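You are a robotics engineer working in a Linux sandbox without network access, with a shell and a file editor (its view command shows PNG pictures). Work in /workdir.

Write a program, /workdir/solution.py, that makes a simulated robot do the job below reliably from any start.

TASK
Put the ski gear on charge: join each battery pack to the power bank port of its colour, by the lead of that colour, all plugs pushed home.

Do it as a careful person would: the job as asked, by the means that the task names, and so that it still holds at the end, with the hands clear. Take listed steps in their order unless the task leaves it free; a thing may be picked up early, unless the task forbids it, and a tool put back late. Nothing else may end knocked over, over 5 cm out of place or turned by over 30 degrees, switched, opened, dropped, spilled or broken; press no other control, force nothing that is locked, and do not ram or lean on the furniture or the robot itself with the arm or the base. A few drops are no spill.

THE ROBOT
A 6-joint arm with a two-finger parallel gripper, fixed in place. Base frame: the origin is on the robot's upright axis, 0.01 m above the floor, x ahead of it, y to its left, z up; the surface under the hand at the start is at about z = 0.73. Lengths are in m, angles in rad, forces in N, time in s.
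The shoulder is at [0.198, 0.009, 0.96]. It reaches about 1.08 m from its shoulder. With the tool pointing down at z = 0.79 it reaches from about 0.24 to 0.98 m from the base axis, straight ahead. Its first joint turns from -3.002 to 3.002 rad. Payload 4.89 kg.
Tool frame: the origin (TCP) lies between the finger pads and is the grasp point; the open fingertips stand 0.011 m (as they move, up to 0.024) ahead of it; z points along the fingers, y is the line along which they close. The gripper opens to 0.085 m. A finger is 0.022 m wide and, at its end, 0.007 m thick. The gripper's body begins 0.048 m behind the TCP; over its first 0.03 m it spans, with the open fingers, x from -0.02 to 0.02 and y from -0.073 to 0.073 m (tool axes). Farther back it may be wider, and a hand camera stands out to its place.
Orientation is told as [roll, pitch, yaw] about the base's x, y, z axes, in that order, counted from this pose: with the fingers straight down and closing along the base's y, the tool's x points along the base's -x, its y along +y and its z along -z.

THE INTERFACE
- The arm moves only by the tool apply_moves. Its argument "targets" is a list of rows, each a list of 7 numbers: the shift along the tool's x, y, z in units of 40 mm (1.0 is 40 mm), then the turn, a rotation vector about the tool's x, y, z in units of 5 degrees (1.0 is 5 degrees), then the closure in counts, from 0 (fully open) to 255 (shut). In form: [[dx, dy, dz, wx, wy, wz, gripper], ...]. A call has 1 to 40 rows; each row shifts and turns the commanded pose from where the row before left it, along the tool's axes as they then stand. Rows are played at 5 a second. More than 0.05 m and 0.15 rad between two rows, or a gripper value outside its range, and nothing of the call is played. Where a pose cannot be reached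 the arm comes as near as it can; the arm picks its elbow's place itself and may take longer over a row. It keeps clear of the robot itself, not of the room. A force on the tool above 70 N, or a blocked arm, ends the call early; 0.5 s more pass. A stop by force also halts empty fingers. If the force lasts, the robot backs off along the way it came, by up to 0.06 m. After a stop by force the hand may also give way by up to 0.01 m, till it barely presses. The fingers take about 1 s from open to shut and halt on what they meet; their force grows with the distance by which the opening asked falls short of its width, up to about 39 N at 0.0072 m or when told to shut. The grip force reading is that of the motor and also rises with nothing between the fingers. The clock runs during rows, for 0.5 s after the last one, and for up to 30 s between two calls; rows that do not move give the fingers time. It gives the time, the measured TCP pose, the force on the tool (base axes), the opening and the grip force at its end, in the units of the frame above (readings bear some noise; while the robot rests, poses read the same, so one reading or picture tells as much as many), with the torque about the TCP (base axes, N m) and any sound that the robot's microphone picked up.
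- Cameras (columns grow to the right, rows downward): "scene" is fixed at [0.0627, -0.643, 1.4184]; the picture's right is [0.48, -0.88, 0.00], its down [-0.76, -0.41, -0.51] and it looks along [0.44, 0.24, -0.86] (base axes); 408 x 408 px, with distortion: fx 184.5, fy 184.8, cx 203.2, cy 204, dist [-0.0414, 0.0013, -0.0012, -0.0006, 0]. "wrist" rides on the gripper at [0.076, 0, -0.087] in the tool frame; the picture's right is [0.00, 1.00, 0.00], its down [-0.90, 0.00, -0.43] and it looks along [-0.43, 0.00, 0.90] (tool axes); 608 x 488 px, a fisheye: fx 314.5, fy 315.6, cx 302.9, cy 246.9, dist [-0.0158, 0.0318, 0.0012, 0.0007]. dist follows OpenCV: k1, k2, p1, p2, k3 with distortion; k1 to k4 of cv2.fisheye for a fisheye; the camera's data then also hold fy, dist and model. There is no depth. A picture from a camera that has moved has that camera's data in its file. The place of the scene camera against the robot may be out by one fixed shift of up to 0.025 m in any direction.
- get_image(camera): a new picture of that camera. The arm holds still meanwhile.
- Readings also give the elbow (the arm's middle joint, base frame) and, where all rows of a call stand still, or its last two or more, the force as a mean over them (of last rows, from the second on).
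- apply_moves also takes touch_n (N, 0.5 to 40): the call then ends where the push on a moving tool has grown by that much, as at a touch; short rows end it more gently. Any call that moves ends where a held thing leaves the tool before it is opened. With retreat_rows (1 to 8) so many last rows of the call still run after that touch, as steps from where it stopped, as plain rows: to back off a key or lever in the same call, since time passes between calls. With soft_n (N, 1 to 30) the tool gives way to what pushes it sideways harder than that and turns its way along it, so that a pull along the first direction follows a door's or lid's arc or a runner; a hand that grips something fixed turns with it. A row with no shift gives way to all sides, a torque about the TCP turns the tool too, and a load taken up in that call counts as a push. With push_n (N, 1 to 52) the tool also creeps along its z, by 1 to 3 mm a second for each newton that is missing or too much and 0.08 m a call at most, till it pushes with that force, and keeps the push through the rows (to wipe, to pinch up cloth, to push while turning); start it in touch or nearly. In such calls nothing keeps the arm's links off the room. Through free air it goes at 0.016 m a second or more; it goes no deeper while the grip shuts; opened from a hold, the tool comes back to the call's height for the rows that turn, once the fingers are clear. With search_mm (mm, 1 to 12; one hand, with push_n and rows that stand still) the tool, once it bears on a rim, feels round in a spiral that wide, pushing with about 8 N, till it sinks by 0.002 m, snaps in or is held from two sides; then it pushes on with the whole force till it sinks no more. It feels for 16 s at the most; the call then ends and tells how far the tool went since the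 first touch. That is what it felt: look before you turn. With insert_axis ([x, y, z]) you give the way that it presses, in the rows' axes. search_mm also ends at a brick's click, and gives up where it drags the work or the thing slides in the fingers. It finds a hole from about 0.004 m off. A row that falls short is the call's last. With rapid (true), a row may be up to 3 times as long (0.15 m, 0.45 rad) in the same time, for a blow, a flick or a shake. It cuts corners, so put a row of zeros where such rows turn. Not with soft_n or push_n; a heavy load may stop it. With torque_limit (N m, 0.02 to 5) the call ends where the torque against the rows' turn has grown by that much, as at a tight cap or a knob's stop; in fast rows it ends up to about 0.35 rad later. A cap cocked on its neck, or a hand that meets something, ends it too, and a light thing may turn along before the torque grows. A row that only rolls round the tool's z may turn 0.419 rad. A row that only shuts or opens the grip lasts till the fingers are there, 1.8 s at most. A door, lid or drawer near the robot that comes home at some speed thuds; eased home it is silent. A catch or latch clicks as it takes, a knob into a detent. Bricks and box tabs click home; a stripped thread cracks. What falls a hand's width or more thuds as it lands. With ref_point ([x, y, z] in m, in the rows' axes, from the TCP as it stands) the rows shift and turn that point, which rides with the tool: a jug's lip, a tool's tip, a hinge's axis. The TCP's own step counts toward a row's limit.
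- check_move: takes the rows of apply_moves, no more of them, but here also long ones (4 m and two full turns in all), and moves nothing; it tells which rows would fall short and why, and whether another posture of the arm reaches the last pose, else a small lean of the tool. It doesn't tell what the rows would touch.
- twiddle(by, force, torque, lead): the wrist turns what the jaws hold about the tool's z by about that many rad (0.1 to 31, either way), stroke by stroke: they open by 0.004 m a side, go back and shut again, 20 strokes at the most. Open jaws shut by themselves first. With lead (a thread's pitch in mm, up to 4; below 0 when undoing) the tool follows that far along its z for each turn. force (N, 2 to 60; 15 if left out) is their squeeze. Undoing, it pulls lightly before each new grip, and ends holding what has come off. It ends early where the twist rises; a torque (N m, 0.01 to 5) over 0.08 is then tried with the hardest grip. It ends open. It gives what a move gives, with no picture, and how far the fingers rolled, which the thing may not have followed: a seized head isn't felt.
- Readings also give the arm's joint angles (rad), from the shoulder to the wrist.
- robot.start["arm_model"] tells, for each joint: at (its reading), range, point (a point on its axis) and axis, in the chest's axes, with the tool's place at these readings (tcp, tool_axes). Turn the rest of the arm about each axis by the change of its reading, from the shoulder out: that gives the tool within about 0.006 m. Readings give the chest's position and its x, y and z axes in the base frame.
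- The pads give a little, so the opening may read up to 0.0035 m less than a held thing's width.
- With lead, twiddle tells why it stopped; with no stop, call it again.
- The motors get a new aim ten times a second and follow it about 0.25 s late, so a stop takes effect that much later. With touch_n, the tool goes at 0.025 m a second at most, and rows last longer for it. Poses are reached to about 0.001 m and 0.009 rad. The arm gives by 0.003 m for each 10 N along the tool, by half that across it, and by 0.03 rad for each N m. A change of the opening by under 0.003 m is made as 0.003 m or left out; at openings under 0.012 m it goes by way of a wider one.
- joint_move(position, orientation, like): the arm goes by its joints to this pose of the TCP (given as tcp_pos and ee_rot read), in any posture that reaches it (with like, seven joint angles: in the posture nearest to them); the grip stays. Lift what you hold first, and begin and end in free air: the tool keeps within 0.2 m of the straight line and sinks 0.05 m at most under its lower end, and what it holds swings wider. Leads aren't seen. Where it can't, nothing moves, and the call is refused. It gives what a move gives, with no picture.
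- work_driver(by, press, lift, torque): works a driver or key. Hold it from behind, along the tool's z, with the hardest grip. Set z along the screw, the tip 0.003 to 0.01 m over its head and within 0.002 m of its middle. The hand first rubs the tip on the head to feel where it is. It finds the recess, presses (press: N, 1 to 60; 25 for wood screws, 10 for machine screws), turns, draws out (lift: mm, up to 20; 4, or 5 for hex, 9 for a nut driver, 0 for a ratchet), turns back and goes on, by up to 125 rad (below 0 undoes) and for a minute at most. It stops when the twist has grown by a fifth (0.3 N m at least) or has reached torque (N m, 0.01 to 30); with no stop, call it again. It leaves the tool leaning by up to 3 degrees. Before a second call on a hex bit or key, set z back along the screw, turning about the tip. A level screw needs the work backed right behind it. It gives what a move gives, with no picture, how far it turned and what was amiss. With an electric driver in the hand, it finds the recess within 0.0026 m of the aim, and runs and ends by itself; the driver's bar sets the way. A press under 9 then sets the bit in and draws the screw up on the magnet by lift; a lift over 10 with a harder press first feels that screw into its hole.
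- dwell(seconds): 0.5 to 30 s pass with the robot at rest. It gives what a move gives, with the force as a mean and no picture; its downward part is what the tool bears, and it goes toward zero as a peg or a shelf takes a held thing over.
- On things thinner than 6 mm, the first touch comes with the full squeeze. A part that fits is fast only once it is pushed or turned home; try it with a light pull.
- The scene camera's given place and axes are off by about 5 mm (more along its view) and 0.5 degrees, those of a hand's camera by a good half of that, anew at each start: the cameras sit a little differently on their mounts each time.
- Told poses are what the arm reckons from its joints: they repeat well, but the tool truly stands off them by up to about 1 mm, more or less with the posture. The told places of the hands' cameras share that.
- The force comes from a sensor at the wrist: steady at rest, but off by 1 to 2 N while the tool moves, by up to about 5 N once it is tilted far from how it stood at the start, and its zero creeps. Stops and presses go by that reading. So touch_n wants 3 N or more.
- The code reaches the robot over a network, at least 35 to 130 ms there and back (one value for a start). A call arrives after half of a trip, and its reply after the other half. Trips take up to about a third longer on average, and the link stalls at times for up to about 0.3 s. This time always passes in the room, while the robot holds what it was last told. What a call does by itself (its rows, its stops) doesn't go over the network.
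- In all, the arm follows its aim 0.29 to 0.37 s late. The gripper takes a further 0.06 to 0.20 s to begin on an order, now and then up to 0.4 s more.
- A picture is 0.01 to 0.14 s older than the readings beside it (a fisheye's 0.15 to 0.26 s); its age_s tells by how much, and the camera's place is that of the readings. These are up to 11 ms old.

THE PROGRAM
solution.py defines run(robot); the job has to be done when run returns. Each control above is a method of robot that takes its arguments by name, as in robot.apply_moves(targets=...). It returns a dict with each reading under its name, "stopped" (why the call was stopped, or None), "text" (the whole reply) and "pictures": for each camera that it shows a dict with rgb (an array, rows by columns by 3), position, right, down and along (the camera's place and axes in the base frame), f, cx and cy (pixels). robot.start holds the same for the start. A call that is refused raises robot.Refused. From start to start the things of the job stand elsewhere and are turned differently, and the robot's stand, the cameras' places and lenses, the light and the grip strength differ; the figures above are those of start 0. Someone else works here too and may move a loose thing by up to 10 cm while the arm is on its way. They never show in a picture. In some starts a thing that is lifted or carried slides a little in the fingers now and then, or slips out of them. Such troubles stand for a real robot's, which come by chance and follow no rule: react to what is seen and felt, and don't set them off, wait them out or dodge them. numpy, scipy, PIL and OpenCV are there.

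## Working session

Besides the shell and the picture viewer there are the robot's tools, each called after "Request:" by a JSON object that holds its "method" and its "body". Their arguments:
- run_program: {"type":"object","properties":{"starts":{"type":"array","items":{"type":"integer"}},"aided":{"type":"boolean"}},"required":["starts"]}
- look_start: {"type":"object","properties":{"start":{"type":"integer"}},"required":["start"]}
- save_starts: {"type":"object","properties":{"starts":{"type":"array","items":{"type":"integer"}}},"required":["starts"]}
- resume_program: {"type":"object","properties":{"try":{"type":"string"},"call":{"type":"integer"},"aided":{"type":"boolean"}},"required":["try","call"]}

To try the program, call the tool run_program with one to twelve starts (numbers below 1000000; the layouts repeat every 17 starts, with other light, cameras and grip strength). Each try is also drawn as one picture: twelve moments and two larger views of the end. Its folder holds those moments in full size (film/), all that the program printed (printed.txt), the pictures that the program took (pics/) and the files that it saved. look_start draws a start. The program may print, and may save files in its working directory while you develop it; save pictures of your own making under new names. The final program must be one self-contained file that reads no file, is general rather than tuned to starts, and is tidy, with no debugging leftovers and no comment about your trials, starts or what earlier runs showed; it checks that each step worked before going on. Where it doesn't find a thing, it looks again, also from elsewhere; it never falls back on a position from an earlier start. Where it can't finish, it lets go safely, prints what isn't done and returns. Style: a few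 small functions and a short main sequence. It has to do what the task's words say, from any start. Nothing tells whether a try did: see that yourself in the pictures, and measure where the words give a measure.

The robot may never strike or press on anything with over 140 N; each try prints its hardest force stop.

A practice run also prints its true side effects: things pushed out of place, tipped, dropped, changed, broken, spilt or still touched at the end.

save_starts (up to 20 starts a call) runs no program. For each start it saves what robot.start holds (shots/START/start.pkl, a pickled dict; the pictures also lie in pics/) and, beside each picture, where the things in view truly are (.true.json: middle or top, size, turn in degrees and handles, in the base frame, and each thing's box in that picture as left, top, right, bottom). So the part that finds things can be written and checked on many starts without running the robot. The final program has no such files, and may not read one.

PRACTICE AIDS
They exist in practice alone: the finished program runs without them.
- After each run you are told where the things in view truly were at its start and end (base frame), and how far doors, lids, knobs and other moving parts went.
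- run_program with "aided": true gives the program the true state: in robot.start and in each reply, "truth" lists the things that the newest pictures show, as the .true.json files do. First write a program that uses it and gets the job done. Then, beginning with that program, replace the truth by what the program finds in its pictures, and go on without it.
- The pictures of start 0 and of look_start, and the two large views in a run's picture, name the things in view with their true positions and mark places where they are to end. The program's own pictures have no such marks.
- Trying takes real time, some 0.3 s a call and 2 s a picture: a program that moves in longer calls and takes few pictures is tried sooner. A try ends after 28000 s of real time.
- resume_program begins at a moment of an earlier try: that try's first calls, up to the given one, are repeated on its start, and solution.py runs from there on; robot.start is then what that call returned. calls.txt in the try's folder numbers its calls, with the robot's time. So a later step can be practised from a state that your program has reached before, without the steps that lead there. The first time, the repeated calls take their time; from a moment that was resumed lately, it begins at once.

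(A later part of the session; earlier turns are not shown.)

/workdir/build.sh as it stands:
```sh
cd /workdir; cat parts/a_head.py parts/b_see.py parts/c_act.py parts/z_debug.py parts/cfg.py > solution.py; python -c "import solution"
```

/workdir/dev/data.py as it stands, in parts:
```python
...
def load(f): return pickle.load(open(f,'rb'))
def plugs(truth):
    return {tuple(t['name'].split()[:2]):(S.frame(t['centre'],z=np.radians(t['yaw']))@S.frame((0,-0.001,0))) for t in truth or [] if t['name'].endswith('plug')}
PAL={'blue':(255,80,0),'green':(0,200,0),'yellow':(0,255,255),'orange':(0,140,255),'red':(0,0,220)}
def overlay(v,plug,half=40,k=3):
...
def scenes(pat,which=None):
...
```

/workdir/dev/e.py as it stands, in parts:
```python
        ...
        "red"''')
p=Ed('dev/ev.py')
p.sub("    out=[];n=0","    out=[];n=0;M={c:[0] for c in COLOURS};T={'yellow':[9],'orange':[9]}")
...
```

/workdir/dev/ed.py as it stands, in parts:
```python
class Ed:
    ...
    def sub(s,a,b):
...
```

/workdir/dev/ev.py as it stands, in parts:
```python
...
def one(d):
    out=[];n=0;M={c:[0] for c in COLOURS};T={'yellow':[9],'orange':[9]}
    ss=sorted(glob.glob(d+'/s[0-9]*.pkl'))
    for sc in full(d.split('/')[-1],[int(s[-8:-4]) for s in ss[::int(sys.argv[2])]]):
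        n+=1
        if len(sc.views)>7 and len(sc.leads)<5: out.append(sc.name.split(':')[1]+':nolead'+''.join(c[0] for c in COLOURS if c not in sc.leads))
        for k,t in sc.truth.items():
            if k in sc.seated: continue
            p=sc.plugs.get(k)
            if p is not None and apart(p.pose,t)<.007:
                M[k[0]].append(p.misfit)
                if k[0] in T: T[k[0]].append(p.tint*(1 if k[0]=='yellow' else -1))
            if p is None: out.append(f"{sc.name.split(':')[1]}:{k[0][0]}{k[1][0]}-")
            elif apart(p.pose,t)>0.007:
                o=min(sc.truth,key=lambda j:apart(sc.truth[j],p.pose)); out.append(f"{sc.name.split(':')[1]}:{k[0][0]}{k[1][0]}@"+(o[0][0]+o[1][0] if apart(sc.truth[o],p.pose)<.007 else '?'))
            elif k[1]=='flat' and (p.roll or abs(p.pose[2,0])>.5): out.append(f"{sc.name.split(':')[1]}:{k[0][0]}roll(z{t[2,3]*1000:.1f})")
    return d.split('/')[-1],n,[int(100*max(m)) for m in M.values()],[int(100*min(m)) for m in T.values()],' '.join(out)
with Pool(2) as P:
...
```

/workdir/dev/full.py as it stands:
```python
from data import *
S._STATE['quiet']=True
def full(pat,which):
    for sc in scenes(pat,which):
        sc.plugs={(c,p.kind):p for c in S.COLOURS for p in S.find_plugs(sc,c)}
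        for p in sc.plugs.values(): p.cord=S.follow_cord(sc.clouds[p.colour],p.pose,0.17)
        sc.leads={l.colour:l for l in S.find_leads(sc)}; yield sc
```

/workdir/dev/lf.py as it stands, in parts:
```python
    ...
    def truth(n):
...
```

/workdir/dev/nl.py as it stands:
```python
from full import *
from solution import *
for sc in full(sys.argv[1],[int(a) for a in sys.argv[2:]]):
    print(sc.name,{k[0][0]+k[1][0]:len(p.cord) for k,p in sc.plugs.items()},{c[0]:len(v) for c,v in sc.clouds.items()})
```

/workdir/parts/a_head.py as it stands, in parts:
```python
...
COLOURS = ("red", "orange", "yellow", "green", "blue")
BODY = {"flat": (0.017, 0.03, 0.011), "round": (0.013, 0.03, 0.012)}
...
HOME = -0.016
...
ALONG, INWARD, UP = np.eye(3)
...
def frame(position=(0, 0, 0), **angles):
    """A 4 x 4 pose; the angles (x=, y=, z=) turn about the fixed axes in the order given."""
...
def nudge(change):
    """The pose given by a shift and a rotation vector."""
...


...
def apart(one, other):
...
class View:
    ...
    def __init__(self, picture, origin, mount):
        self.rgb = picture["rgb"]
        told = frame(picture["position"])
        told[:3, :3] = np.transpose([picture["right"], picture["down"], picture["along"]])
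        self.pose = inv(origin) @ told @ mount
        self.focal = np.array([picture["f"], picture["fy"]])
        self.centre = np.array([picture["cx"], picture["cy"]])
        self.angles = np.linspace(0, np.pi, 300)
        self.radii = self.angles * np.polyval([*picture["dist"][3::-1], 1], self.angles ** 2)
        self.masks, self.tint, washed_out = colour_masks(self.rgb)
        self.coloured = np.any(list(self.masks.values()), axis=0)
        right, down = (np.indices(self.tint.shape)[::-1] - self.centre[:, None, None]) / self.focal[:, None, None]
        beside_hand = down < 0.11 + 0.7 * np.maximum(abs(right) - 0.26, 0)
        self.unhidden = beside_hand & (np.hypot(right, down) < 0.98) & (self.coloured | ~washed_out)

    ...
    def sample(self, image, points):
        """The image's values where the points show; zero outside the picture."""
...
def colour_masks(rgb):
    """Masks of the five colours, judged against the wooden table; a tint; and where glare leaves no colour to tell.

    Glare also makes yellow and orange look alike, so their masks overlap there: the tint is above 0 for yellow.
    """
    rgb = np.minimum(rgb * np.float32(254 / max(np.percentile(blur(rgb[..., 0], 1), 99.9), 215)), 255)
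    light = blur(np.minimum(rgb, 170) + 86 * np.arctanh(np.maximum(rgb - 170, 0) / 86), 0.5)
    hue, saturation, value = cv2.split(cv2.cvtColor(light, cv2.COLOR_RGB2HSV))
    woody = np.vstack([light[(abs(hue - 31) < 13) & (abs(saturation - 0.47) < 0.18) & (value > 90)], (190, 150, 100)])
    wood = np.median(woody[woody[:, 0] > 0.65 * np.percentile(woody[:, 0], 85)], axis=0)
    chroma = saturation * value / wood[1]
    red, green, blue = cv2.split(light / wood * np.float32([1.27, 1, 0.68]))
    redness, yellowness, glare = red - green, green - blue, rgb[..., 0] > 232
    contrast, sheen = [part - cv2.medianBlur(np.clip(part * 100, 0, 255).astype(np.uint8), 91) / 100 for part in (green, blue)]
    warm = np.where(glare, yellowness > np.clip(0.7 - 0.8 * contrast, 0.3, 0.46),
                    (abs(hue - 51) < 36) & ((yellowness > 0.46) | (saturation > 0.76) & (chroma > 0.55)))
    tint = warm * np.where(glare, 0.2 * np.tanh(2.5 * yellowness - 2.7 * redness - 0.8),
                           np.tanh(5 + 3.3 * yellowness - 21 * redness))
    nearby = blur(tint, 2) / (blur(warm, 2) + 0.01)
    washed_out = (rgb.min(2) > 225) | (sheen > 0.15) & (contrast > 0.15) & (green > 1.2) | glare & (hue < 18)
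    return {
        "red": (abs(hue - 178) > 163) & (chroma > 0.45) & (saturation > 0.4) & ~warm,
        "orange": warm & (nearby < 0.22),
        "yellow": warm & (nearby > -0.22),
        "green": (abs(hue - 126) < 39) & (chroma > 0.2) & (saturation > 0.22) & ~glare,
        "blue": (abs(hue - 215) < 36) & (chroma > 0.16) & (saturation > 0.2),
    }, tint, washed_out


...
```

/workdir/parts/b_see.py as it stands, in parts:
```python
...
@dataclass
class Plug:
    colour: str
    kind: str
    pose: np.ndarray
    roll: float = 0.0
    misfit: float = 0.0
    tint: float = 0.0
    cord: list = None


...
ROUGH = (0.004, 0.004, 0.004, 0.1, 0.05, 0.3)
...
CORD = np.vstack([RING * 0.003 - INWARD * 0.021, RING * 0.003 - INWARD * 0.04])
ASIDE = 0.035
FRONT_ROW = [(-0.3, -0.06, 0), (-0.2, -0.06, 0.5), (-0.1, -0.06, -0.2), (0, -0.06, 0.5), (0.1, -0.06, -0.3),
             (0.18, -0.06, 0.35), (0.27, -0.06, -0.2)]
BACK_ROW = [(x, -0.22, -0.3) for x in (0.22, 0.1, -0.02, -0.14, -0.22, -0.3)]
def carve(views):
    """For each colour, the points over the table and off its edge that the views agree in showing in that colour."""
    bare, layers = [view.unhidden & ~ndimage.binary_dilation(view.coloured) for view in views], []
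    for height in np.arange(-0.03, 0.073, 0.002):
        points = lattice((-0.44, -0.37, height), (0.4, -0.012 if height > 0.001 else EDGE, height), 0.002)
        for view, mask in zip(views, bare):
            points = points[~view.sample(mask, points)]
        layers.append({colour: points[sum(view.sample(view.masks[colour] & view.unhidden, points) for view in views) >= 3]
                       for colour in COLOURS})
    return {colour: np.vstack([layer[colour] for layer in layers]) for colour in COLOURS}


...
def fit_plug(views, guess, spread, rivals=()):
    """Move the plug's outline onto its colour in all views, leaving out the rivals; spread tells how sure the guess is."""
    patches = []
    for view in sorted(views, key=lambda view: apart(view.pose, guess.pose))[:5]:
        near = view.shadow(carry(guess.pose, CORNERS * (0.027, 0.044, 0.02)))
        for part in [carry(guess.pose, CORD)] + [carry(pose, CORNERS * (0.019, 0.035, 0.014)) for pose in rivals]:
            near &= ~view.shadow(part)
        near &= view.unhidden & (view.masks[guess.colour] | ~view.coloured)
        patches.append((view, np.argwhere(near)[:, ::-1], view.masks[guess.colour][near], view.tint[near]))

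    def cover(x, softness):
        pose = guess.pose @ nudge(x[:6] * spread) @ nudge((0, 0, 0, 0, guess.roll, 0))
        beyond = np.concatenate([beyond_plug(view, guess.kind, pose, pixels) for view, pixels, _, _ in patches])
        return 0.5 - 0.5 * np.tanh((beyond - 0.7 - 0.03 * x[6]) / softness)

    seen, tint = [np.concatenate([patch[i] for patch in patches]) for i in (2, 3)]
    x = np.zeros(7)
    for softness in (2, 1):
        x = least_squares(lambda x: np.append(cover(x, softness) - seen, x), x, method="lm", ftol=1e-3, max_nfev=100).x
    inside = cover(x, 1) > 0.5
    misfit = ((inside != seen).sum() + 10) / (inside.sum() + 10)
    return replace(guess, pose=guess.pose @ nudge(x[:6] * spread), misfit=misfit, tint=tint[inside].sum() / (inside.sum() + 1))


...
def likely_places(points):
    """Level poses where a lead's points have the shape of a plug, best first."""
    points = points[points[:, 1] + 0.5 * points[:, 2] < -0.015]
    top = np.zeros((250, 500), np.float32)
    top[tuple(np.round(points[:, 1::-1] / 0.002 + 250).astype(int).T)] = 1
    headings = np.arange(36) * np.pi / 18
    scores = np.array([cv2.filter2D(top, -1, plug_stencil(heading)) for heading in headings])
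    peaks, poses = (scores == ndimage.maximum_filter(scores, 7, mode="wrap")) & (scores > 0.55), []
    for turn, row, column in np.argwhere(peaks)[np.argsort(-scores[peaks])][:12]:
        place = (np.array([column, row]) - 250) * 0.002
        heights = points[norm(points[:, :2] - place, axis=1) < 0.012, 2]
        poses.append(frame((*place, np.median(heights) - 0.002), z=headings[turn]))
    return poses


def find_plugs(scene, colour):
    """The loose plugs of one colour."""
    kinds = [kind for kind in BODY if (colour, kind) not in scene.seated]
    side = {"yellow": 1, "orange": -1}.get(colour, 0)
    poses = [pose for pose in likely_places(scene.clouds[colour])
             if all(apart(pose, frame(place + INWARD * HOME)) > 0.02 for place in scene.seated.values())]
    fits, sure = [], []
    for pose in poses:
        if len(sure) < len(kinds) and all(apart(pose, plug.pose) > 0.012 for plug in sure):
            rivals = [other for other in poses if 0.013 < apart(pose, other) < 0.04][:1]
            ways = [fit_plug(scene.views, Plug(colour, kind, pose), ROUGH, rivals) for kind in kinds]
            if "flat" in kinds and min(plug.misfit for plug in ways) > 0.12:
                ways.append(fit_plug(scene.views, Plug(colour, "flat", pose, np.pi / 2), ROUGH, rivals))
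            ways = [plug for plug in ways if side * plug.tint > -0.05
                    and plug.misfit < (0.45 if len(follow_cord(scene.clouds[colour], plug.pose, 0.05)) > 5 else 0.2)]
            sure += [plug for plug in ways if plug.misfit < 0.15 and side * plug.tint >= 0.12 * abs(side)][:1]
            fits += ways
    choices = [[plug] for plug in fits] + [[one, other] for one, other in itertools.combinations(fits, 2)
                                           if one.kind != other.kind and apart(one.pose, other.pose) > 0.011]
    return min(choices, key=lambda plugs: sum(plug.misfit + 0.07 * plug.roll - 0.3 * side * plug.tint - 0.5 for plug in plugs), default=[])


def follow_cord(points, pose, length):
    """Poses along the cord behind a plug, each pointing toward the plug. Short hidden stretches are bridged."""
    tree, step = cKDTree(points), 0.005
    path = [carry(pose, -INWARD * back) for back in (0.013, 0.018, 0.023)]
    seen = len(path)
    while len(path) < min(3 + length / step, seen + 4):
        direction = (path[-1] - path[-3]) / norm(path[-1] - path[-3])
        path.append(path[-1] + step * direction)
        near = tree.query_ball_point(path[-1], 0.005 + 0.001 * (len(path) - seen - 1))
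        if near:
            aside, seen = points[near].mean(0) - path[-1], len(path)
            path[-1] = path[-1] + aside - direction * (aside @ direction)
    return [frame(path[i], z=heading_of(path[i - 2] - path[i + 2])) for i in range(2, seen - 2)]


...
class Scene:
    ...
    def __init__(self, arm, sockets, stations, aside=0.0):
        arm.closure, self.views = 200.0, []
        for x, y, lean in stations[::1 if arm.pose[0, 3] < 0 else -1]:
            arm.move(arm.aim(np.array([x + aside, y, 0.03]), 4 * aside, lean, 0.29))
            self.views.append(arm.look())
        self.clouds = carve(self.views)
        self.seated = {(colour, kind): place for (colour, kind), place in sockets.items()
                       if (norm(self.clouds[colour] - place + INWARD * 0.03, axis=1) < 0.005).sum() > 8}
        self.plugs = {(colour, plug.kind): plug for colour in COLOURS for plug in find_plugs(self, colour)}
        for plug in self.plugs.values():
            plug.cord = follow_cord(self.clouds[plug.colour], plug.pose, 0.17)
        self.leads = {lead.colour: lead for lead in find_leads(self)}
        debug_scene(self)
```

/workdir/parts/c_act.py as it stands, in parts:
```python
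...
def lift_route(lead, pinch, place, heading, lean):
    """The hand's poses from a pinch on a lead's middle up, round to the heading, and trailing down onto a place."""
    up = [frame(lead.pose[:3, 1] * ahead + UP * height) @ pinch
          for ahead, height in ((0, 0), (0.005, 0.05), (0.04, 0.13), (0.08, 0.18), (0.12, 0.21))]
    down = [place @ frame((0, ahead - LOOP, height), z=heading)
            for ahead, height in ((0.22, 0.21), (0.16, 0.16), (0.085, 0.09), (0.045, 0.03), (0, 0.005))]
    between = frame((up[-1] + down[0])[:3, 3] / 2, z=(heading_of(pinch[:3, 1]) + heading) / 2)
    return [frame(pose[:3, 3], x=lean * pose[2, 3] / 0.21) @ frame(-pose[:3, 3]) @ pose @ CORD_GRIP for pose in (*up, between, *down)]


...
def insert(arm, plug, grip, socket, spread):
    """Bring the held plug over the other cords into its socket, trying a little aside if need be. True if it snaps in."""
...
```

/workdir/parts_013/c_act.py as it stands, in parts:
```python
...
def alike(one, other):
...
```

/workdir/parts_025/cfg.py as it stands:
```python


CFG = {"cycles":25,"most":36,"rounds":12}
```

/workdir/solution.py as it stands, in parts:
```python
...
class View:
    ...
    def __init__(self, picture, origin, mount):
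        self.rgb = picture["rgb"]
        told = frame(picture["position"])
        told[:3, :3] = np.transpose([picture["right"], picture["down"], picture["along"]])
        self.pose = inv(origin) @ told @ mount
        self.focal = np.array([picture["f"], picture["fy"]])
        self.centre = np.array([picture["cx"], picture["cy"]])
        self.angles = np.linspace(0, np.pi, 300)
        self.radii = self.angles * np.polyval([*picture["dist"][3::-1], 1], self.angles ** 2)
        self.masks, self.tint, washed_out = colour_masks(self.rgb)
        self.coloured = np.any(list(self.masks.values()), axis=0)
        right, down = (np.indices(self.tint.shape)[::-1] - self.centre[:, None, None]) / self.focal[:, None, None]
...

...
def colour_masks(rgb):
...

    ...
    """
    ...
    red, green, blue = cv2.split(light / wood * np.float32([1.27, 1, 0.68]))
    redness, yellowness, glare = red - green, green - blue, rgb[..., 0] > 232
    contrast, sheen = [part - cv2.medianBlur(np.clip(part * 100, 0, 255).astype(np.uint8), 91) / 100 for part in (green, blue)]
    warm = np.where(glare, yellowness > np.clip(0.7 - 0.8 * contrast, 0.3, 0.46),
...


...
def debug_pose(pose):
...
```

View /workdir/dev/a.png

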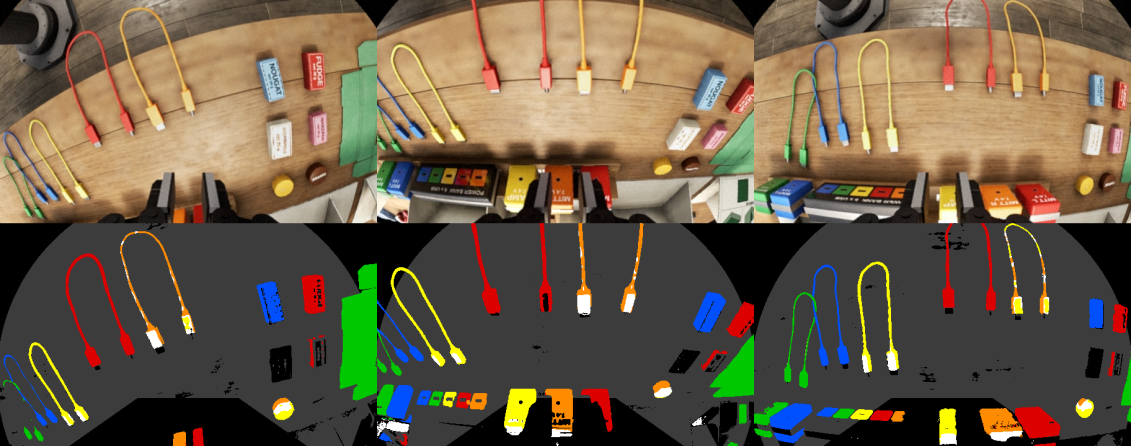

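```bash
cd /workdir/dev; cat > ts.py <<'E'
from data import *
from solution import *
import matplotlib; matplotlib.use('Agg')
E
python3 ts.py 2>&1 | tail -1; python3 pe.py px1.pkl; cat colplot.py | head -30
```

```text
ModuleNotFoundError: No module named 'matplotlib'
1: 0/123 fp0.0 u8 t0.18 | 12: 1/219 fp0.0 u5 t0.06 | 14: 0/93 fp0.0 u7 t0.04 | 16: 0/116 fp0.1 u7 t0.01 | 2: 0/101 fp0.1 u7 t-0.01 | 7: 0/107 fp0.8 u7 t0.11 | 8: 1/85 fp0.0 u10 t0.19 | 9: 0/106 fp0.4 u6 t-0.00 | 0: 0/89 fp0.0 u3 t-0.09 | 10: 1/306 fp0.1 u2 t-0.07 | 11: 0/137 fp0.0 u7 t-0.10 | 13: 0/104 fp0.0 u6 t-0.10 | 15: 0/95 fp0.0 u9 t0.12 | 3: 0/100 fp0.0 u15 t0.19 | 4: 0/82 fp0.0 u6 t0.12 | 5: 0/128 fp0.0 u11 t0.18 | 6: 0/127 fp0.0 u9 t0.16 | 34: 2/109 fp0.1 u7 t0.15 | 35: 0/66 fp0.0 u4 t0.15 | 36: 0/81 fp0.0 u3 t0.07 | 38: 0/124 fp0.0 u14 t0.15 | 39: 6/355 fp0.3 u11 t-0.03 | 40: 0/110 fp0.0 u6 t0.02 | 41: 0/120 fp0.1 u5 t0.14 | 42: 0/109 fp0.1 u5 t0.16 | 44: 2/297 fp0.3 u3 t0.11 | 45: 0/125 fp0.0 u9 t0.19 | 48: 0/63 fp0.3 u7 t-0.12 | 50: 0/101 fp0.0 u2 t0.14
13 Counter({'green': 10, 'red': 3}) [(np.float64(0.004), '026_start39/v0022.pkl'), (np.float64(0.008), '021_start9/v0125.pkl'), (np.float64(0.009), '021_start7/v0270.pkl')]
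import pickle,numpy as np,cv2
A=pickle.load(open('col.pkl','rb'))
PAL={'wood':(150,150,150),'yellow':(0,255,255),'orange':(0,140,255),'red':(0,0,255),'yellowS':(255,255,0),'orangeS':(255,0,255),'green':(0,200,0),'blue':(255,80,0)}
def lin(v,k=170): return np.where(v<k,v,k+(256-k)*np.arctanh(np.clip((v-k)/(256-k),0,1)))
ds=sorted({f.split('/')[-2] for f,_ in A}); tiles=[]
for d in ds[:12]:
    im=np.zeros((390,390,3),np.uint8)
    for g in np.arange(-1,2,.25):
        cv2.line(im,(int(110+g*190),0),(int(110+g*190),390),(50,50,50) if g else (120,120,120)); cv2.line(im,(0,int(310-g*190)),(390,int(310-g*190)),(50,50,50) if g else (120,120,120))
    for c,col in PAL.items():
      for f,D in A:
        if f.split('/')[-2]!=d or c not in D: continue
        w=lin(np.median(D['wood'],0)); p=lin(D[c]); p=p[np.random.permutation(len(p))[:500]]
        p=p/w*[1.27,1,0.68]
        x=(110+(p[:,0]-p[:,1])*190).astype(int); y=(310-(p[:,1]-p[:,2])*190).astype(int)
        ok=(x>=0)&(x<390)&(y>=0)&(y<390); im[y[ok],x[ok]]=col
    ws=np.array([np.median(D['wood'],0) for f,D in A if f.split('/')[-2]==d]); w=lin(ws); w/=w[:,1:2]
    print(d,ws[:,1].min(),ws[:,1].max(),w.min(0).round(2),w.max(0).round(2))
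    cv2.putText(im,d,(200,15),0,.5,(255,255,255),1); tiles.append(im)
cv2.imwrite('a.png',np.vstack([np.hstack(tiles[i:i+4]) for i in range(0,12,4)]))
```

```bash
cd /workdir/dev; cat > ts.py <<'E'
from data import *
from solution import *
import inspect
src=inspect.getsource(colour_masks).replace("    return {","    return locals()\n    return {"); exec(src.replace('colour_masks','cm'))
D=[]
for f,pic,P,table in load('px1.pkl'):
    L=cm(pic['rgb'])
    for c,k,m in P:
        if c[0] in 'yo':
            D.append((f,c[0]=='y',np.stack([L[n][m] for n in ('redness','yellowness','contrast','sheen','green','hue','warm','tint')],1),L['rgb'][m],L['wood']))
pickle.dump(D,open('ts.pkl','wb'))
E
python3 ts.py; cat > ts2.py <<'E'
import pickle,numpy as np,cv2
D=pickle.load(open('ts.pkl','rb'))
bands=[(0,170),(170,200),(200,220),(220,232),(232,240),(240,246),(246,251),(251,256)]
T=[np.zeros((300,300,3),np.uint8) for b in bands]
rng=np.random.default_rng(0)
for i in rng.permutation(len(D)):
    f,y,F,rgb,w=D[i]; s=rng.permutation(len(F))[:25]; F,rgb=F[s],rgb[s]
    for im,(a,b) in zip(T,bands):
        k=(rgb[:,0]>=a)&(rgb[:,0]<b)&(F[:,6]>0)
        x=np.clip(50+F[k,0]*170,0,299).astype(int); yy=np.clip(299-F[k,1]*170,0,299).astype(int); im[yy,x]=(0,255,255) if y else (255,0,255)
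for im,(a,b) in zip(T,bands):
    cv2.putText(im,f'{a}-{b}',(200,15),0,.5,(255,255,255),1)
    r=(lambda y:(5+3.3*y)/21) if a<232 else (lambda y:(2.5*y-.8)/2.7)
    cv2.line(im,(int(50+r(0)*170),299),(int(50+r(1.7)*170),10),(0,255,0))
cv2.imwrite('a.png',np.vstack([np.hstack(T[:4]),np.hstack(T[4:])]))
E
python3 ts2.py
```

```text
(no output)
```

View /workdir/dev/a.png

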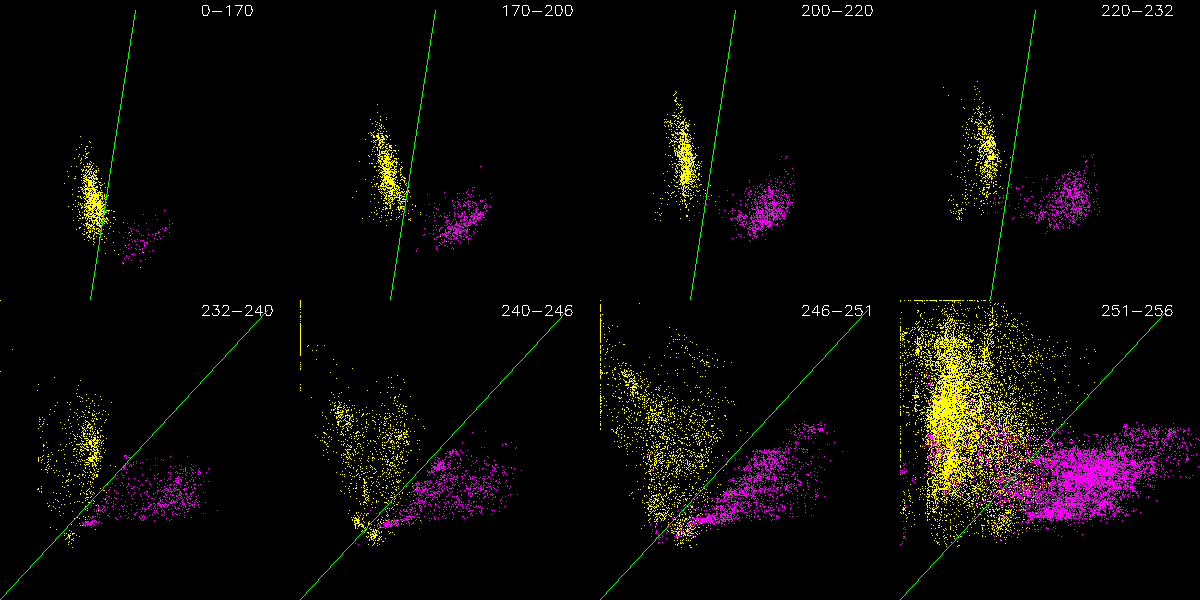

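```bash
cd /workdir; cat dev/ed.py; python3 - <<'E'
import sys; sys.path.insert(0,'dev')
from ed import Ed
a=Ed('parts/a_head.py')
a.sub('''    tint = warm * np.where(glare, 0.2 * np.tanh(2.5 * yellowness - 2.7 * redness - 0.8),
                           np.tanh(5 + 3.3 * yellowness - 21 * redness))
''','''    tint = warm * np.where(glare, 0.2 * np.tanh(2.5 * yellowness - 2.7 * redness - 0.8),
                           np.tanh(5.5 + 3.3 * yellowness - 21 * redness))
    tint = np.where(ndimage.maximum_filter(glare, 5), np.minimum(tint, 0.2), tint)
''')
b=Ed('parts/b_see.py')
b.sub('''            points = points[~view.sample(mask, points)]
''','''            points = points[~view.sample(mask, points) | (norm(points - view.pose[:3, 3], axis=1) > SHARP_SIGHT)]
''')
b.sub('ASIDE = 0.035\n','ASIDE = 0.035\nSHARP_SIGHT = 0.46\n')
s=open('parts/b_see.py').read()
i,j=s.index('def find_plugs'),s.index('def follow_cord')
s=s[:i]+'''def possible_plugs(scene, colour):
    """Plugs of one colour that would fit the pictures; some of them rule each other out."""
    kinds = [kind for kind in BODY if (colour, kind) not in scene.seated]
    side = TINT_SIDE.get(colour, 0)
    poses = [pose for pose in likely_places(scene.clouds[colour])
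             if all(apart(pose, frame(place + INWARD * HOME)) > 0.02 for place in scene.seated.values())]
    fits, sure = [], []
    for pose in poses:
        if len(sure) < len(kinds) and all(apart(pose, plug.pose) > 0.012 for plug in sure):
            rivals = [other for other in poses if 0.013 < apart(pose, other) < 0.04][:1]
            ways = [fit_plug(scene.views, Plug(colour, kind, pose), ROUGH, rivals) for kind in kinds]
            if "flat" in kinds and min(plug.misfit for plug in ways) > 0.12:
                ways.append(fit_plug(scene.views, Plug(colour, "flat", pose, np.pi / 2), ROUGH, rivals))
            ways = [plug for plug in ways if side * plug.tint > -0.19 + 0.14 * (side > 0)
                    and plug.misfit < (0.45 if len(follow_cord(scene.clouds[colour], plug.pose, 0.05)) > 5 else 0.2)]
            sure += [plug for plug in ways if plug.misfit < 0.15 and side * plug.tint >= 0.2 * abs(side)][:1]
            fits += ways
    return fits


def find_plugs(scene, colours):
    """The best set of loose plugs, each in a place of its own, for colours that may look alike."""
    def cost(plug):
        return plug.misfit + 0.07 * plug.roll - TINT_SIDE.get(plug.colour, 0) * np.clip(plug.tint, -0.1, 0.3) - 0.65

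    def agree(plugs):
        return all((one.colour, one.kind) != (other.colour, other.kind) and apart(one.pose, other.pose) > 0.011
                   for one, other in itertools.combinations(plugs, 2))

    fits = sorted((plug for colour in colours for plug in possible_plugs(scene, colour)), key=cost)[:20]
    choices = [plugs for count in range(2 * len(colours) + 1) for plugs in itertools.combinations(fits, count)]
    return min(filter(agree, choices), key=lambda plugs: sum(map(cost, plugs)))


'''+s[j:]
s=s.replace('''{(colour, plug.kind): plug for colour in COLOURS for plug in find_plugs(self, colour)}''','''{(plug.colour, plug.kind): plug for colours in ALIKE for plug in find_plugs(self, colours)}''')
s=s.replace('ASIDE = 0.035\n','ALIKE = (("red",), ("orange", "yellow"), ("green",), ("blue",))\nTINT_SIDE = {"yellow": 1, "orange": -1}\nASIDE = 0.035\n')
open('parts/b_see.py','w').write(s)
s=open('dev/full.py').read()
s=s.replace("{(c,p.kind):p for c in S.COLOURS for p in S.find_plugs(sc,c)}","{(p.colour,p.kind):p for c in S.ALIKE for p in S.find_plugs(sc,c)}")
open('dev/full.py','w').write(s)
E
sh build.sh; cd dev; export OMP_NUM_THREADS=1; time (python3 nl.py 026_start36 0 2 4 6 & python3 nl.py 026_start40 0 2 4 6; wait)
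```

```text
class Ed:
    def __init__(s,p): s.p='/workdir/'+p; s.t=open(s.p).read()
    def sub(s,a,b):
        assert s.t.count(a)==1,(s.t.count(a),a); s.t=s.t.replace(a,b); open(s.p,'w').write(s.t)
    def span(s,a,b,new): i=s.t.index(a); s.sub(s.t[i:s.t.index(b,i) if b else None],new)
026_start36:44 {'rf': 33, 'rr': 33, 'yf': 33, 'yr': 33, 'of': 33, 'or': 33, 'gf': 33, 'gr': 33, 'bf': 33, 'br': 33} {'r': 5136, 'o': 6362, 'y': 4994, 'g': 3001, 'b': 9781}
026_start36:123 {'rf': 33, 'rr': 33, 'yf': 33, 'yr': 33, 'of': 33, 'or': 33, 'gf': 33, 'gr': 33, 'bf': 33, 'br': 33} {'r': 6051, 'o': 5970, 'y': 5307, 'g': 3298, 'b': 8975}
026_start36:189 {'rf': 33, 'rr': 33, 'yf': 33, 'yr': 33, 'or': 33, 'of': 33, 'gr': 33, 'gf': 33, 'bf': 33, 'br': 33} {'r': 7096, 'o': 8614, 'y': 7711, 'g': 3044, 'b': 9823}
026_start36:269 {'rf': 33, 'rr': 33, 'yf': 33, 'yr': 33, 'or': 33, 'of': 33, 'gf': 33, 'gr': 33, 'br': 33, 'bf': 33} {'r': 7510, 'o': 6757, 'y': 5777, 'g': 2763, 'b': 10752}
026_start40:44 {'rf': 33, 'rr': 33, 'yr': 33, 'yf': 33, 'or': 33, 'of': 33, 'gf': 33, 'gr': 33, 'bf': 33, 'br': 33} {'r': 4606, 'o': 12879, 'y': 10629, 'g': 3022, 'b': 9537}
026_start40:122 {'rf': 32, 'rr': 33, 'yr': 33, 'yf': 33, 'of': 33, 'or': 33, 'gf': 33, 'gr': 33, 'bf': 33, 'br': 33} {'r': 5672, 'o': 14368, 'y': 12599, 'g': 3071, 'b': 9469}
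026_start40:200 {'rf': 33, 'rr': 33, 'yf': 33, 'yr': 33, 'or': 33, 'of': 33, 'gf': 33, 'gr': 33, 'bf': 33, 'br': 33} {'r': 5836, 'o': 14477, 'y': 12677, 'g': 2942, 'b': 10051}
026_start40:254 {'rf': 22, 'rr': 23, 'yf': 27, 'yr': 17, 'or': 13, 'of': 21, 'gf': 24, 'gr': 16, 'br': 33, 'bf': 33} {'r': 3511, 'o': 8260, 'y': 6234, 'g': 2528, 'b': 9542}
real	0m27.153s
user	0m52.685s
sys	0m0.530s
```

```bash
cd /workdir; python3 - <<'E'
import sys; sys.path.insert(0,'dev')
from ed import Ed
b=Ed('parts/b_see.py')
b.sub('TINT_SIDE = {"yellow": 1, "orange": -1}\n','')
b.sub('''class Plug:
''','''class Plug:
    """A plug as seen. Its misfit tells how badly its shape fits the pictures, its doubt how badly its colour does."""
''')
b.sub('    tint: float = 0.0\n','    doubt: float = 0.0\n')
b.sub('''    return replace(guess, pose=guess.pose @ nudge(x[:6] * spread), misfit=misfit, tint=tint[inside].sum() / (inside.sum() + 1))
''','''    tint = tint[inside].sum() / (inside.sum() + 1)
    doubt = max({"yellow": 0.27 - tint, "orange": 0.13 + tint}.get(guess.colour, 0), 0)
    return replace(guess, pose=guess.pose @ nudge(x[:6] * spread), misfit=misfit, doubt=doubt)
''')
b.sub('    side = TINT_SIDE.get(colour, 0)\n','')
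b.sub('if side * plug.tint > -0.19 + 0.14 * (side > 0)','if plug.doubt < 0.32')
b.sub('if plug.misfit < 0.15 and side * plug.tint >= 0.2 * abs(side)]','if plug.misfit < 0.15 and not plug.doubt]')
b.sub('plug.misfit + 0.07 * plug.roll - TINT_SIDE.get(plug.colour, 0) * np.clip(plug.tint, -0.1, 0.3) - 0.65','plug.misfit + plug.doubt + 0.07 * plug.roll - 0.6')
s=open('dev/ev.py').read()
s=s.replace("T={'yellow':[9],'orange':[9]}","T={'yellow':[0],'orange':[0]}").replace("p.tint*(1 if k[0]=='yellow' else -1)","p.doubt").replace("[int(100*min(m)) for m in T","[int(100*max(m)) for m in T")
open('dev/ev.py','w').write(s)
E
sh build.sh; cd dev; export OMP_NUM_THREADS=1; time timeout 570 python3 ev.py '026*' 3
```

```text
026_start34 6 [16, 10, 7, 12, 9] [7, 0] 
026_start35 14 [4, 8, 8, 6, 8] [10, 0] 150:noleadr 150:rf- 150:rr- 254:noleadr 254:rf- 254:rr- 344:noleadr 344:rf- 344:rr- 449:rf- 449:rr- 584:rf- 584:rr- 658:rf- 658:rr- 703:rf- 703:rr- 748:rf- 748:rr- 793:rf- 793:rr- 898:rf- 898:rr- 943:rf- 943:rr- 988:rf- 988:rr- 1033:rf- 1033:rr-
026_start36 8 [12, 16, 10, 13, 13] [8, 0] 
026_start38 9 [7, 10, 9, 10, 7] [5, 0] 866:rf-
026_start39 16 [10, 35, 9, 19, 13] [22, 5] 264:gf@gr 264:gr@gf 378:yf@?
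026_start40 6 [10, 9, 10, 12, 9] [8, 0] 
026_start41 6 [6, 16, 7, 14, 12] [13, 0] 
026_start42 7 [7, 18, 13, 12, 11] [5, 0] 
026_start44 18 [13, 19, 8, 14, 17] [13, 0] 138:bf@? 138:br@bf
026_start45 12 [10, 13, 7, 8, 10] [3, 0] 
026_start48 1 [5, 11, 8, 9, 9] [7, 11] 
026_start50 7 [6, 25, 7, 9, 7] [10, 0] 
real	6m30.101s
user	12m33.272s
sys	0m3.177s
```

```bash
cd /workdir/dev; cat > pv.py <<'E'
# pv.py run:n:ck ... overlays of the true plug pose in nearest views
from full import *
from solution import *
rows=[]
for a in sys.argv[1:]:
    run,n,ck=a.split(':')
    sc=next(full(run,[int(n)])); k=[k for k in sc.truth if k[0][0]+k[1][0]==ck][0]; t=sc.truth[k]
    print(a,debug_pose(t),[(p.kind,debug_pose(p.pose),round(p.misfit,2),round(p.roll,1)) for p in possible_plugs(sc,k[0])], k in sc.seated)
    vs=sorted(sc.views,key=lambda v:apart(v.pose,t))[:6]
    rows.append(np.hstack([overlay(v,Plug(*k,t),30,3) for v in vs]))
cv2.imwrite('a.png',np.vstack(rows))
E
python3 pv.py 026_start39:264:gf 026_start44:138:br 026_start38:866:rf
```

```text
026_start39:264:gf [133.7 -70.2 8.4][ -4. 0. -110.] [('flat', '[ 185.4 -106.5 5. ][ -7. 2. -47.]', np.float64(0.37), 0.0), ('round', '[ 185.4 -107.1 5.7][ -5. 8. -49.]', np.float64(0.19), 0.0), ('flat', '[ 185.1 -107.2 5. ][ -7. 8. -48.]', np.float64(0.15), 1.6), ('flat', '[135.9 -69.3 8.8][ -3. -6. -20.]', np.float64(0.35), 0.0), ('round', '[135.9 -69.7 9.6][ 0. -3. -21.]', np.float64(0.2), 0.0), ('flat', '[135.8 -70. 9.1][ -4. -3. -21.]', np.float64(0.17), 1.6)] False
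026_start44:138:br [120.8 -89.8 5.3][ 0. 0. -4.] [('flat', '[ 75.4 -85.1 5.3][-3. 5. -5.]', np.float64(0.15), 0.0), ('round', '[ 75.3 -85.3 5.7][-2. -5. -4.]', np.float64(0.07), 0.0), ('flat', '[121.3 -88.1 4.8][-8. 2. -5.]', np.float64(0.33), 0.0), ('round', '[121.2 -88.6 5.4][-5. 2. -4.]', np.float64(0.17), 0.0), ('flat', '[121.1 -89.1 4.6][-9. -3. -4.]', np.float64(0.17), 1.6), ('flat', '[-396.6 -176. 10. ][ -4. 1. -88.]', np.float64(0.19), 0.0), ('round', '[-389.7 -169.2 9.1][ 2. 0. -172.]', np.float64(0.15), 0.0), ('flat', '[-388.7 -169.6 11.2][ 3. 1. -173.]', np.float64(0.13), 1.6)] False
026_start38:866:rf [ -5.7 -14.8 44.3][ 0. 0. -180.] [] False
```

View /workdir/dev/a.png

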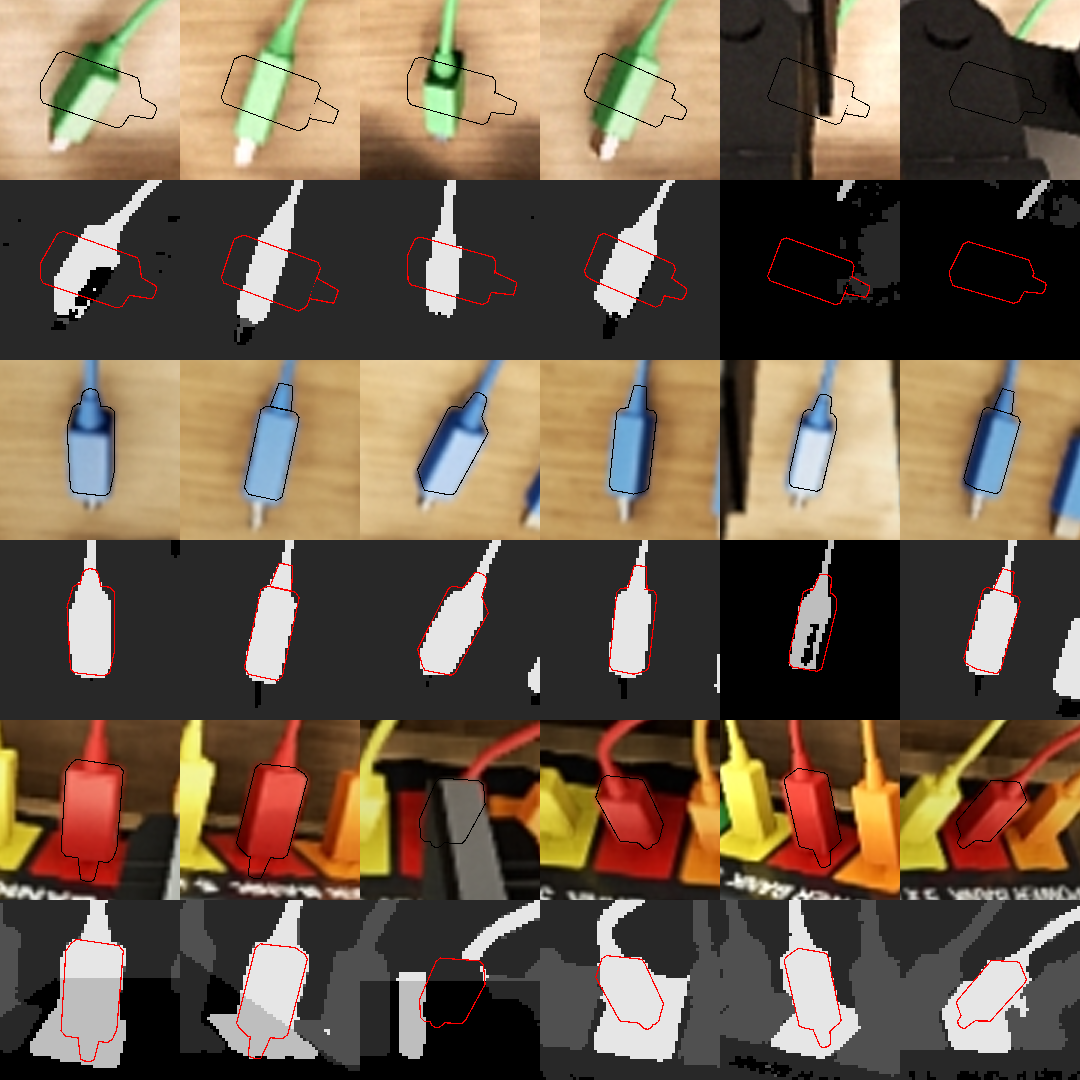

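```bash
cd /workdir; python3 - <<'E'
import sys; sys.path.insert(0,'dev')
from ed import Ed
a=Ed('parts/a_head.py')
a.sub('down < 0.11 + 0.7 * np.maximum(abs(right) - 0.26, 0)','down < np.interp(abs(right), (0.18, 0.26, 1), (0.06, 0.11, 0.63))')
b=Ed('parts/b_see.py')
b.sub('if "flat" in kinds and min(plug.misfit for plug in ways) > 0.12:','if "flat" in kinds and ways[0].misfit > 0.12 and ways[-1].pose[2, 3] > 0.007:')
b.sub('points = points[points[:, 1] + 0.5 * points[:, 2] < -0.015]\n    top','points = points[(points[:, 1] + 0.5 * points[:, 2] < -0.015) & (abs(points[:, 0]) < 0.35)]\n    top')
E
sh build.sh; cd dev; cat > mg.py <<'E'
from data import *
from solution import *
from multiprocessing import Pool
import inspect
src=inspect.getsource(fit_plug).replace("0.03 * x[6]","1.0 * x[6]").replace("    tint = tint[inside]","    return 0.7+x[6]\n    tint = tint[inside]"); exec(src.replace('fit_plug','fp'))
def one(d):
    ss=sorted(glob.glob(d+'/n*_7'))
    if not ss: return d,{}
    R={c:[] for c in COLOURS}
    for sc in scenes(d.split('/')[-1],[int(ss[0].split('/n')[-1][:4])]):
        for k,t in sc.truth.items():
            t=t if t[1,1]>0 else t@frame(z=np.pi)
            R[k[0]].append(fp(sc.views,Plug(*k,t),ROUGH))
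    return d,R
A={c:[] for c in COLOURS}
with Pool(2) as P:
    for d,R in P.imap(one,sorted(glob.glob('/workdir/runs/02[56]*'))):
        print(d[-8:],*[np.round(v,1) for v in R.values()],flush=True)
        for c in R: A[c]+=R[c]
print({c:np.percentile(v,[10,50,90]) for c,v in A.items()})
E
export OMP_NUM_THREADS=1; time python3 mg.py
cat > se.py <<'E'
from data import *
from solution import *
from multiprocessing import Pool
def one(d):
    ss=[int(s.split('/n')[-1][:4]) for s in sorted(glob.glob(d+'/n*_7'))]
    lo={};hi=0
    for sc in scenes(d.split('/')[-1],ss[::-5][:4]+[866]):
        for k,t in sc.truth.items():
            n=(norm(sc.clouds[k[0]]-sc.sockets[k]+INWARD*.03,axis=1)<.005).sum()
            if norm(t[:3,3]-sc.sockets[k]-INWARD*HOME)<.005: lo[k[0][0]+k[1][0]]=min(lo.get(k[0][0]+k[1][0],99),int(n))
            else: hi=max(hi,n)
    return d[-8:],hi,sorted((v,k) for k,v in lo.items())[:3]
with Pool(2) as P:
    for r in P.imap(one,sorted(glob.glob('/workdir/runs/'+sys.argv[1]))): print(*r,flush=True)
E
time python3 se.py '02[56]*'
```

```text
5_start0 [0.6 0.6] [0.6 0.6] [0.8 0.7] [0.3 0.3] [0.3 0.3]
_start10 [0.3 0.3] [0.2 0.1] [0.7 0.8] [-0.1 -0.1] [-0.3 -0.2]
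_start11 [0.9 0.8] [0.8 0.8] [1.1 1.1] [0.1 0.1] [0.2 0.3]
_start12 [0.7 0.8] [0.7 0.8] [1. 1.] [0.2 0.1] [0.2 0.3]
_start13 [0.6 0.6] [0.5 0.5] [0.8 0.7] [0.2 0.2] [0.2 0.3]
_start15 [0.9 0.7] [1.1 1.2] [1.5 1.6] [0.2 0.1] [0.4 0.4]
5_start3 [1. 1.] [1.  1.1] [1.3 1.4] [0.3 0.3] [0.4 0.2]
5_start4 [0.7 0.4] [0.7 0.8] [0.9 1. ] [0.2 0.1] [0.3 0.3]
5_start5 [1.1 1. ] [0.6 0.6] [1.2 1.2] [0.4 0.3] [0.5 0.6]
5_start6 [1.  0.8] [0.9 0.9] [1.1 1.2] [0.4 0.4] [0.5 0.5]
_start34 [0.5 0.5] [0.7 0.7] [0.8 0.9] [0.2 0.1] [0.1 0.1]
_start35 [-1.3 -1.8] [0.6 0.7] [0.8 0.9] [0.4 0.3] [0.5 0.5]
_start36 [0.8 0.5] [0.1 0.4] [0.5 0.4] [ 0.1 -0.1] [0.  0.3]
_start38 [0.8 0.6] [0.9 0.9] [0.8 1.2] [0.2 0.2] [0.4 0.3]
_start39 [0.7 0.8] [-0.  -0.1] [0.3 0.4] [-0.1 -0.1] [-0.2 -0.1]
_start40 [0.7 0.5] [0.7 0.8] [0.9 1.1] [0.1 0. ] [0.1 0.1]
_start41 [0.7 0.6] [1. 1.] [1.  1.1] [-0.1 -0.2] [-0.1 -0.1]
_start42 [0.8 0.7] [0.9 1. ] [1.2 1.3] [-0.  -0.1] [0.  0.1]
_start44 [0.3 0.2] [-0.   0.2] [0.6 0.6] [-0.1 -0.3] [-0.2 -0.1]
_start45 [0.4 0.4] [0.5 0.6] [0.9 0.9] [0.4 0.2] [0.2 0.2]
_start48
_start50 [0.7 0.7] [0.3 0.3] [0.7 0.6] [0.2 0.1] [0.3 0.3]
{'red': array([0.29, 0.66, 0.96]), 'orange': array([0.14, 0.69, 1.03]), 'yellow': array([0.59, 0.93, 1.3 ]), 'green': array([-0.12,  0.15,  0.36]), 'blue': array([-0.14,  0.25,  0.46])}
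5_start0 0 [(52, 'gr'), (56, 'or'), (60, 'rr')]
_start10 0 [(49, 'gr'), (56, 'or'), (57, 'rr')]
_start11 0 [(49, 'gr'), (58, 'or'), (63, 'rr')]
_start12 0 [(50, 'gr'), (56, 'or'), (63, 'bf')]
_start13 0 [(57, 'gr'), (62, 'br'), (63, 'gf')]
_start15 0 [(57, 'gr'), (57, 'or'), (62, 'rr')]
5_start3 0 [(51, 'gr'), (60, 'or'), (64, 'rr')]
5_start4 0 [(56, 'or'), (63, 'of'), (63, 'rr')]
5_start5 0 [(51, 'gr'), (56, 'or'), (65, 'bf')]
5_start6 0 [(53, 'gr'), (61, 'or'), (62, 'rr')]
_start34 0 [(48, 'gr'), (59, 'or'), (64, 'bf')]
_start35 0 [(52, 'gr'), (56, 'or'), (63, 'bf')]
_start36 0 [(51, 'gr'), (61, 'gf'), (61, 'or')]
_start38 0 [(53, 'rr'), (56, 'gr'), (59, 'or')]
_start39 0 [(52, 'or'), (56, 'gr'), (60, 'rr')]
_start40 0 [(52, 'gr'), (59, 'gf'), (61, 'or')]
_start41 0 [(49, 'gr'), (56, 'or'), (60, 'bf')]
_start42 0 [(53, 'gr'), (61, 'or'), (63, 'br')]
_start44 0 [(48, 'gr'), (52, 'rr'), (55, 'or')]
_start45 0 [(54, 'gr'), (56, 'or'), (62, 'bf')]
_start48 0 []
_start50 0 [(51, 'gr'), (56, 'or'), (63, 'bf')]
real	0m32.014s
user	1m0.348s
sys	0m0.391s

real	1m27.917s
user	2m51.324s
sys	0m0.763s
```

```bash
cd /workdir; python3 - <<'E'
import sys; sys.path.insert(0,'dev')
from ed import Ed
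b=Ed('parts/b_see.py')
b.sub('(beyond - 0.7 - 0.03 * x[6])','(beyond - BLEED[guess.colour] - 0.03 * x[6])')
b.sub('ASIDE = 0.035\n','BLEED = {"red": 0.65, "orange": 0.6, "yellow": 0.9, "green": 0.15, "blue": 0.2}  # pixels by which a mask exceeds its thing\nASIDE = 0.035\n')
E
sh build.sh; cd dev; export OMP_NUM_THREADS=1; time timeout 570 python3 ev.py '026_start[34][4689]' 2
```

```text
026_start34 9 [15, 10, 7, 6, 6] [7, 0] 
026_start36 11 [12, 15, 10, 7, 8] [10, 0] 
026_start38 14 [8, 10, 9, 7, 9] [4, 0] 866:rf-
026_start39 23 [11, 21, 12, 13, 8] [23, 3] 264:groll(z8.4)
026_start44 26 [13, 21, 9, 9, 14] [14, 0] 
026_start48 1 [5, 11, 7, 6, 6] [8, 11] 
real	4m59.307s
user	8m32.790s
sys	0m2.448s
```

```bash
cd /workdir/dev; export OMP_NUM_THREADS=1; time timeout 570 python3 ev.py '025*' 2
```

```text
025_start0 18 [15, 9, 12, 7, 8] [11, 2] 
025_start10 19 [13, 39, 8, 11, 9] [17, 22] 1039:oroll(z10.6) 1081:of@or 1081:or@of 1201:oroll(z9.6) 1253:oroll(z9.6)
025_start11 13 [6, 9, 9, 7, 6] [7, 9] 
025_start12 10 [7, 12, 8, 6, 6] [10, 0] 
025_start13 9 [6, 10, 8, 6, 6] [11, 3] 
025_start15 10 [7, 22, 12, 8, 8] [8, 0] 
025_start3 9 [6, 9, 8, 7, 6] [2, 0] 
025_start4 17 [6, 12, 6, 10, 8] [7, 0] 
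025_start5 14 [9, 8, 9, 9, 10] [5, 0] 198:groll(z8.3)
025_start6 13 [7, 9, 7, 9, 9] [8, 0] 
real	7m25.419s
user	13m52.598s
sys	0m3.350s
```

```bash
cd /workdir; sed -i 's/(0.045, 0.03), (0, 0.005))\]/(0.045, 0.03), (0, 0.011))]/' parts/c_act.py; grep -n "0.045, 0.03" parts/c_act.py; sh build.sh; cat parts/cfg.py; cp -r parts parts_031; df -h /workdir | tail -1; du -sh runs; free -m
```

```text
114:            for ahead, height in ((0.22, 0.21), (0.16, 0.16), (0.085, 0.09), (0.045, 0.03), (0, 0.011))]


CFG = {"cycles":30,"most":36,"rounds":18}
/dev/vda        252G   26G   56G  32% /
23G	runs
               total        used        free      shared  buff/cache   available
Mem:            3984         415        2223          13        1611        3568
Swap:              0           0           0
```

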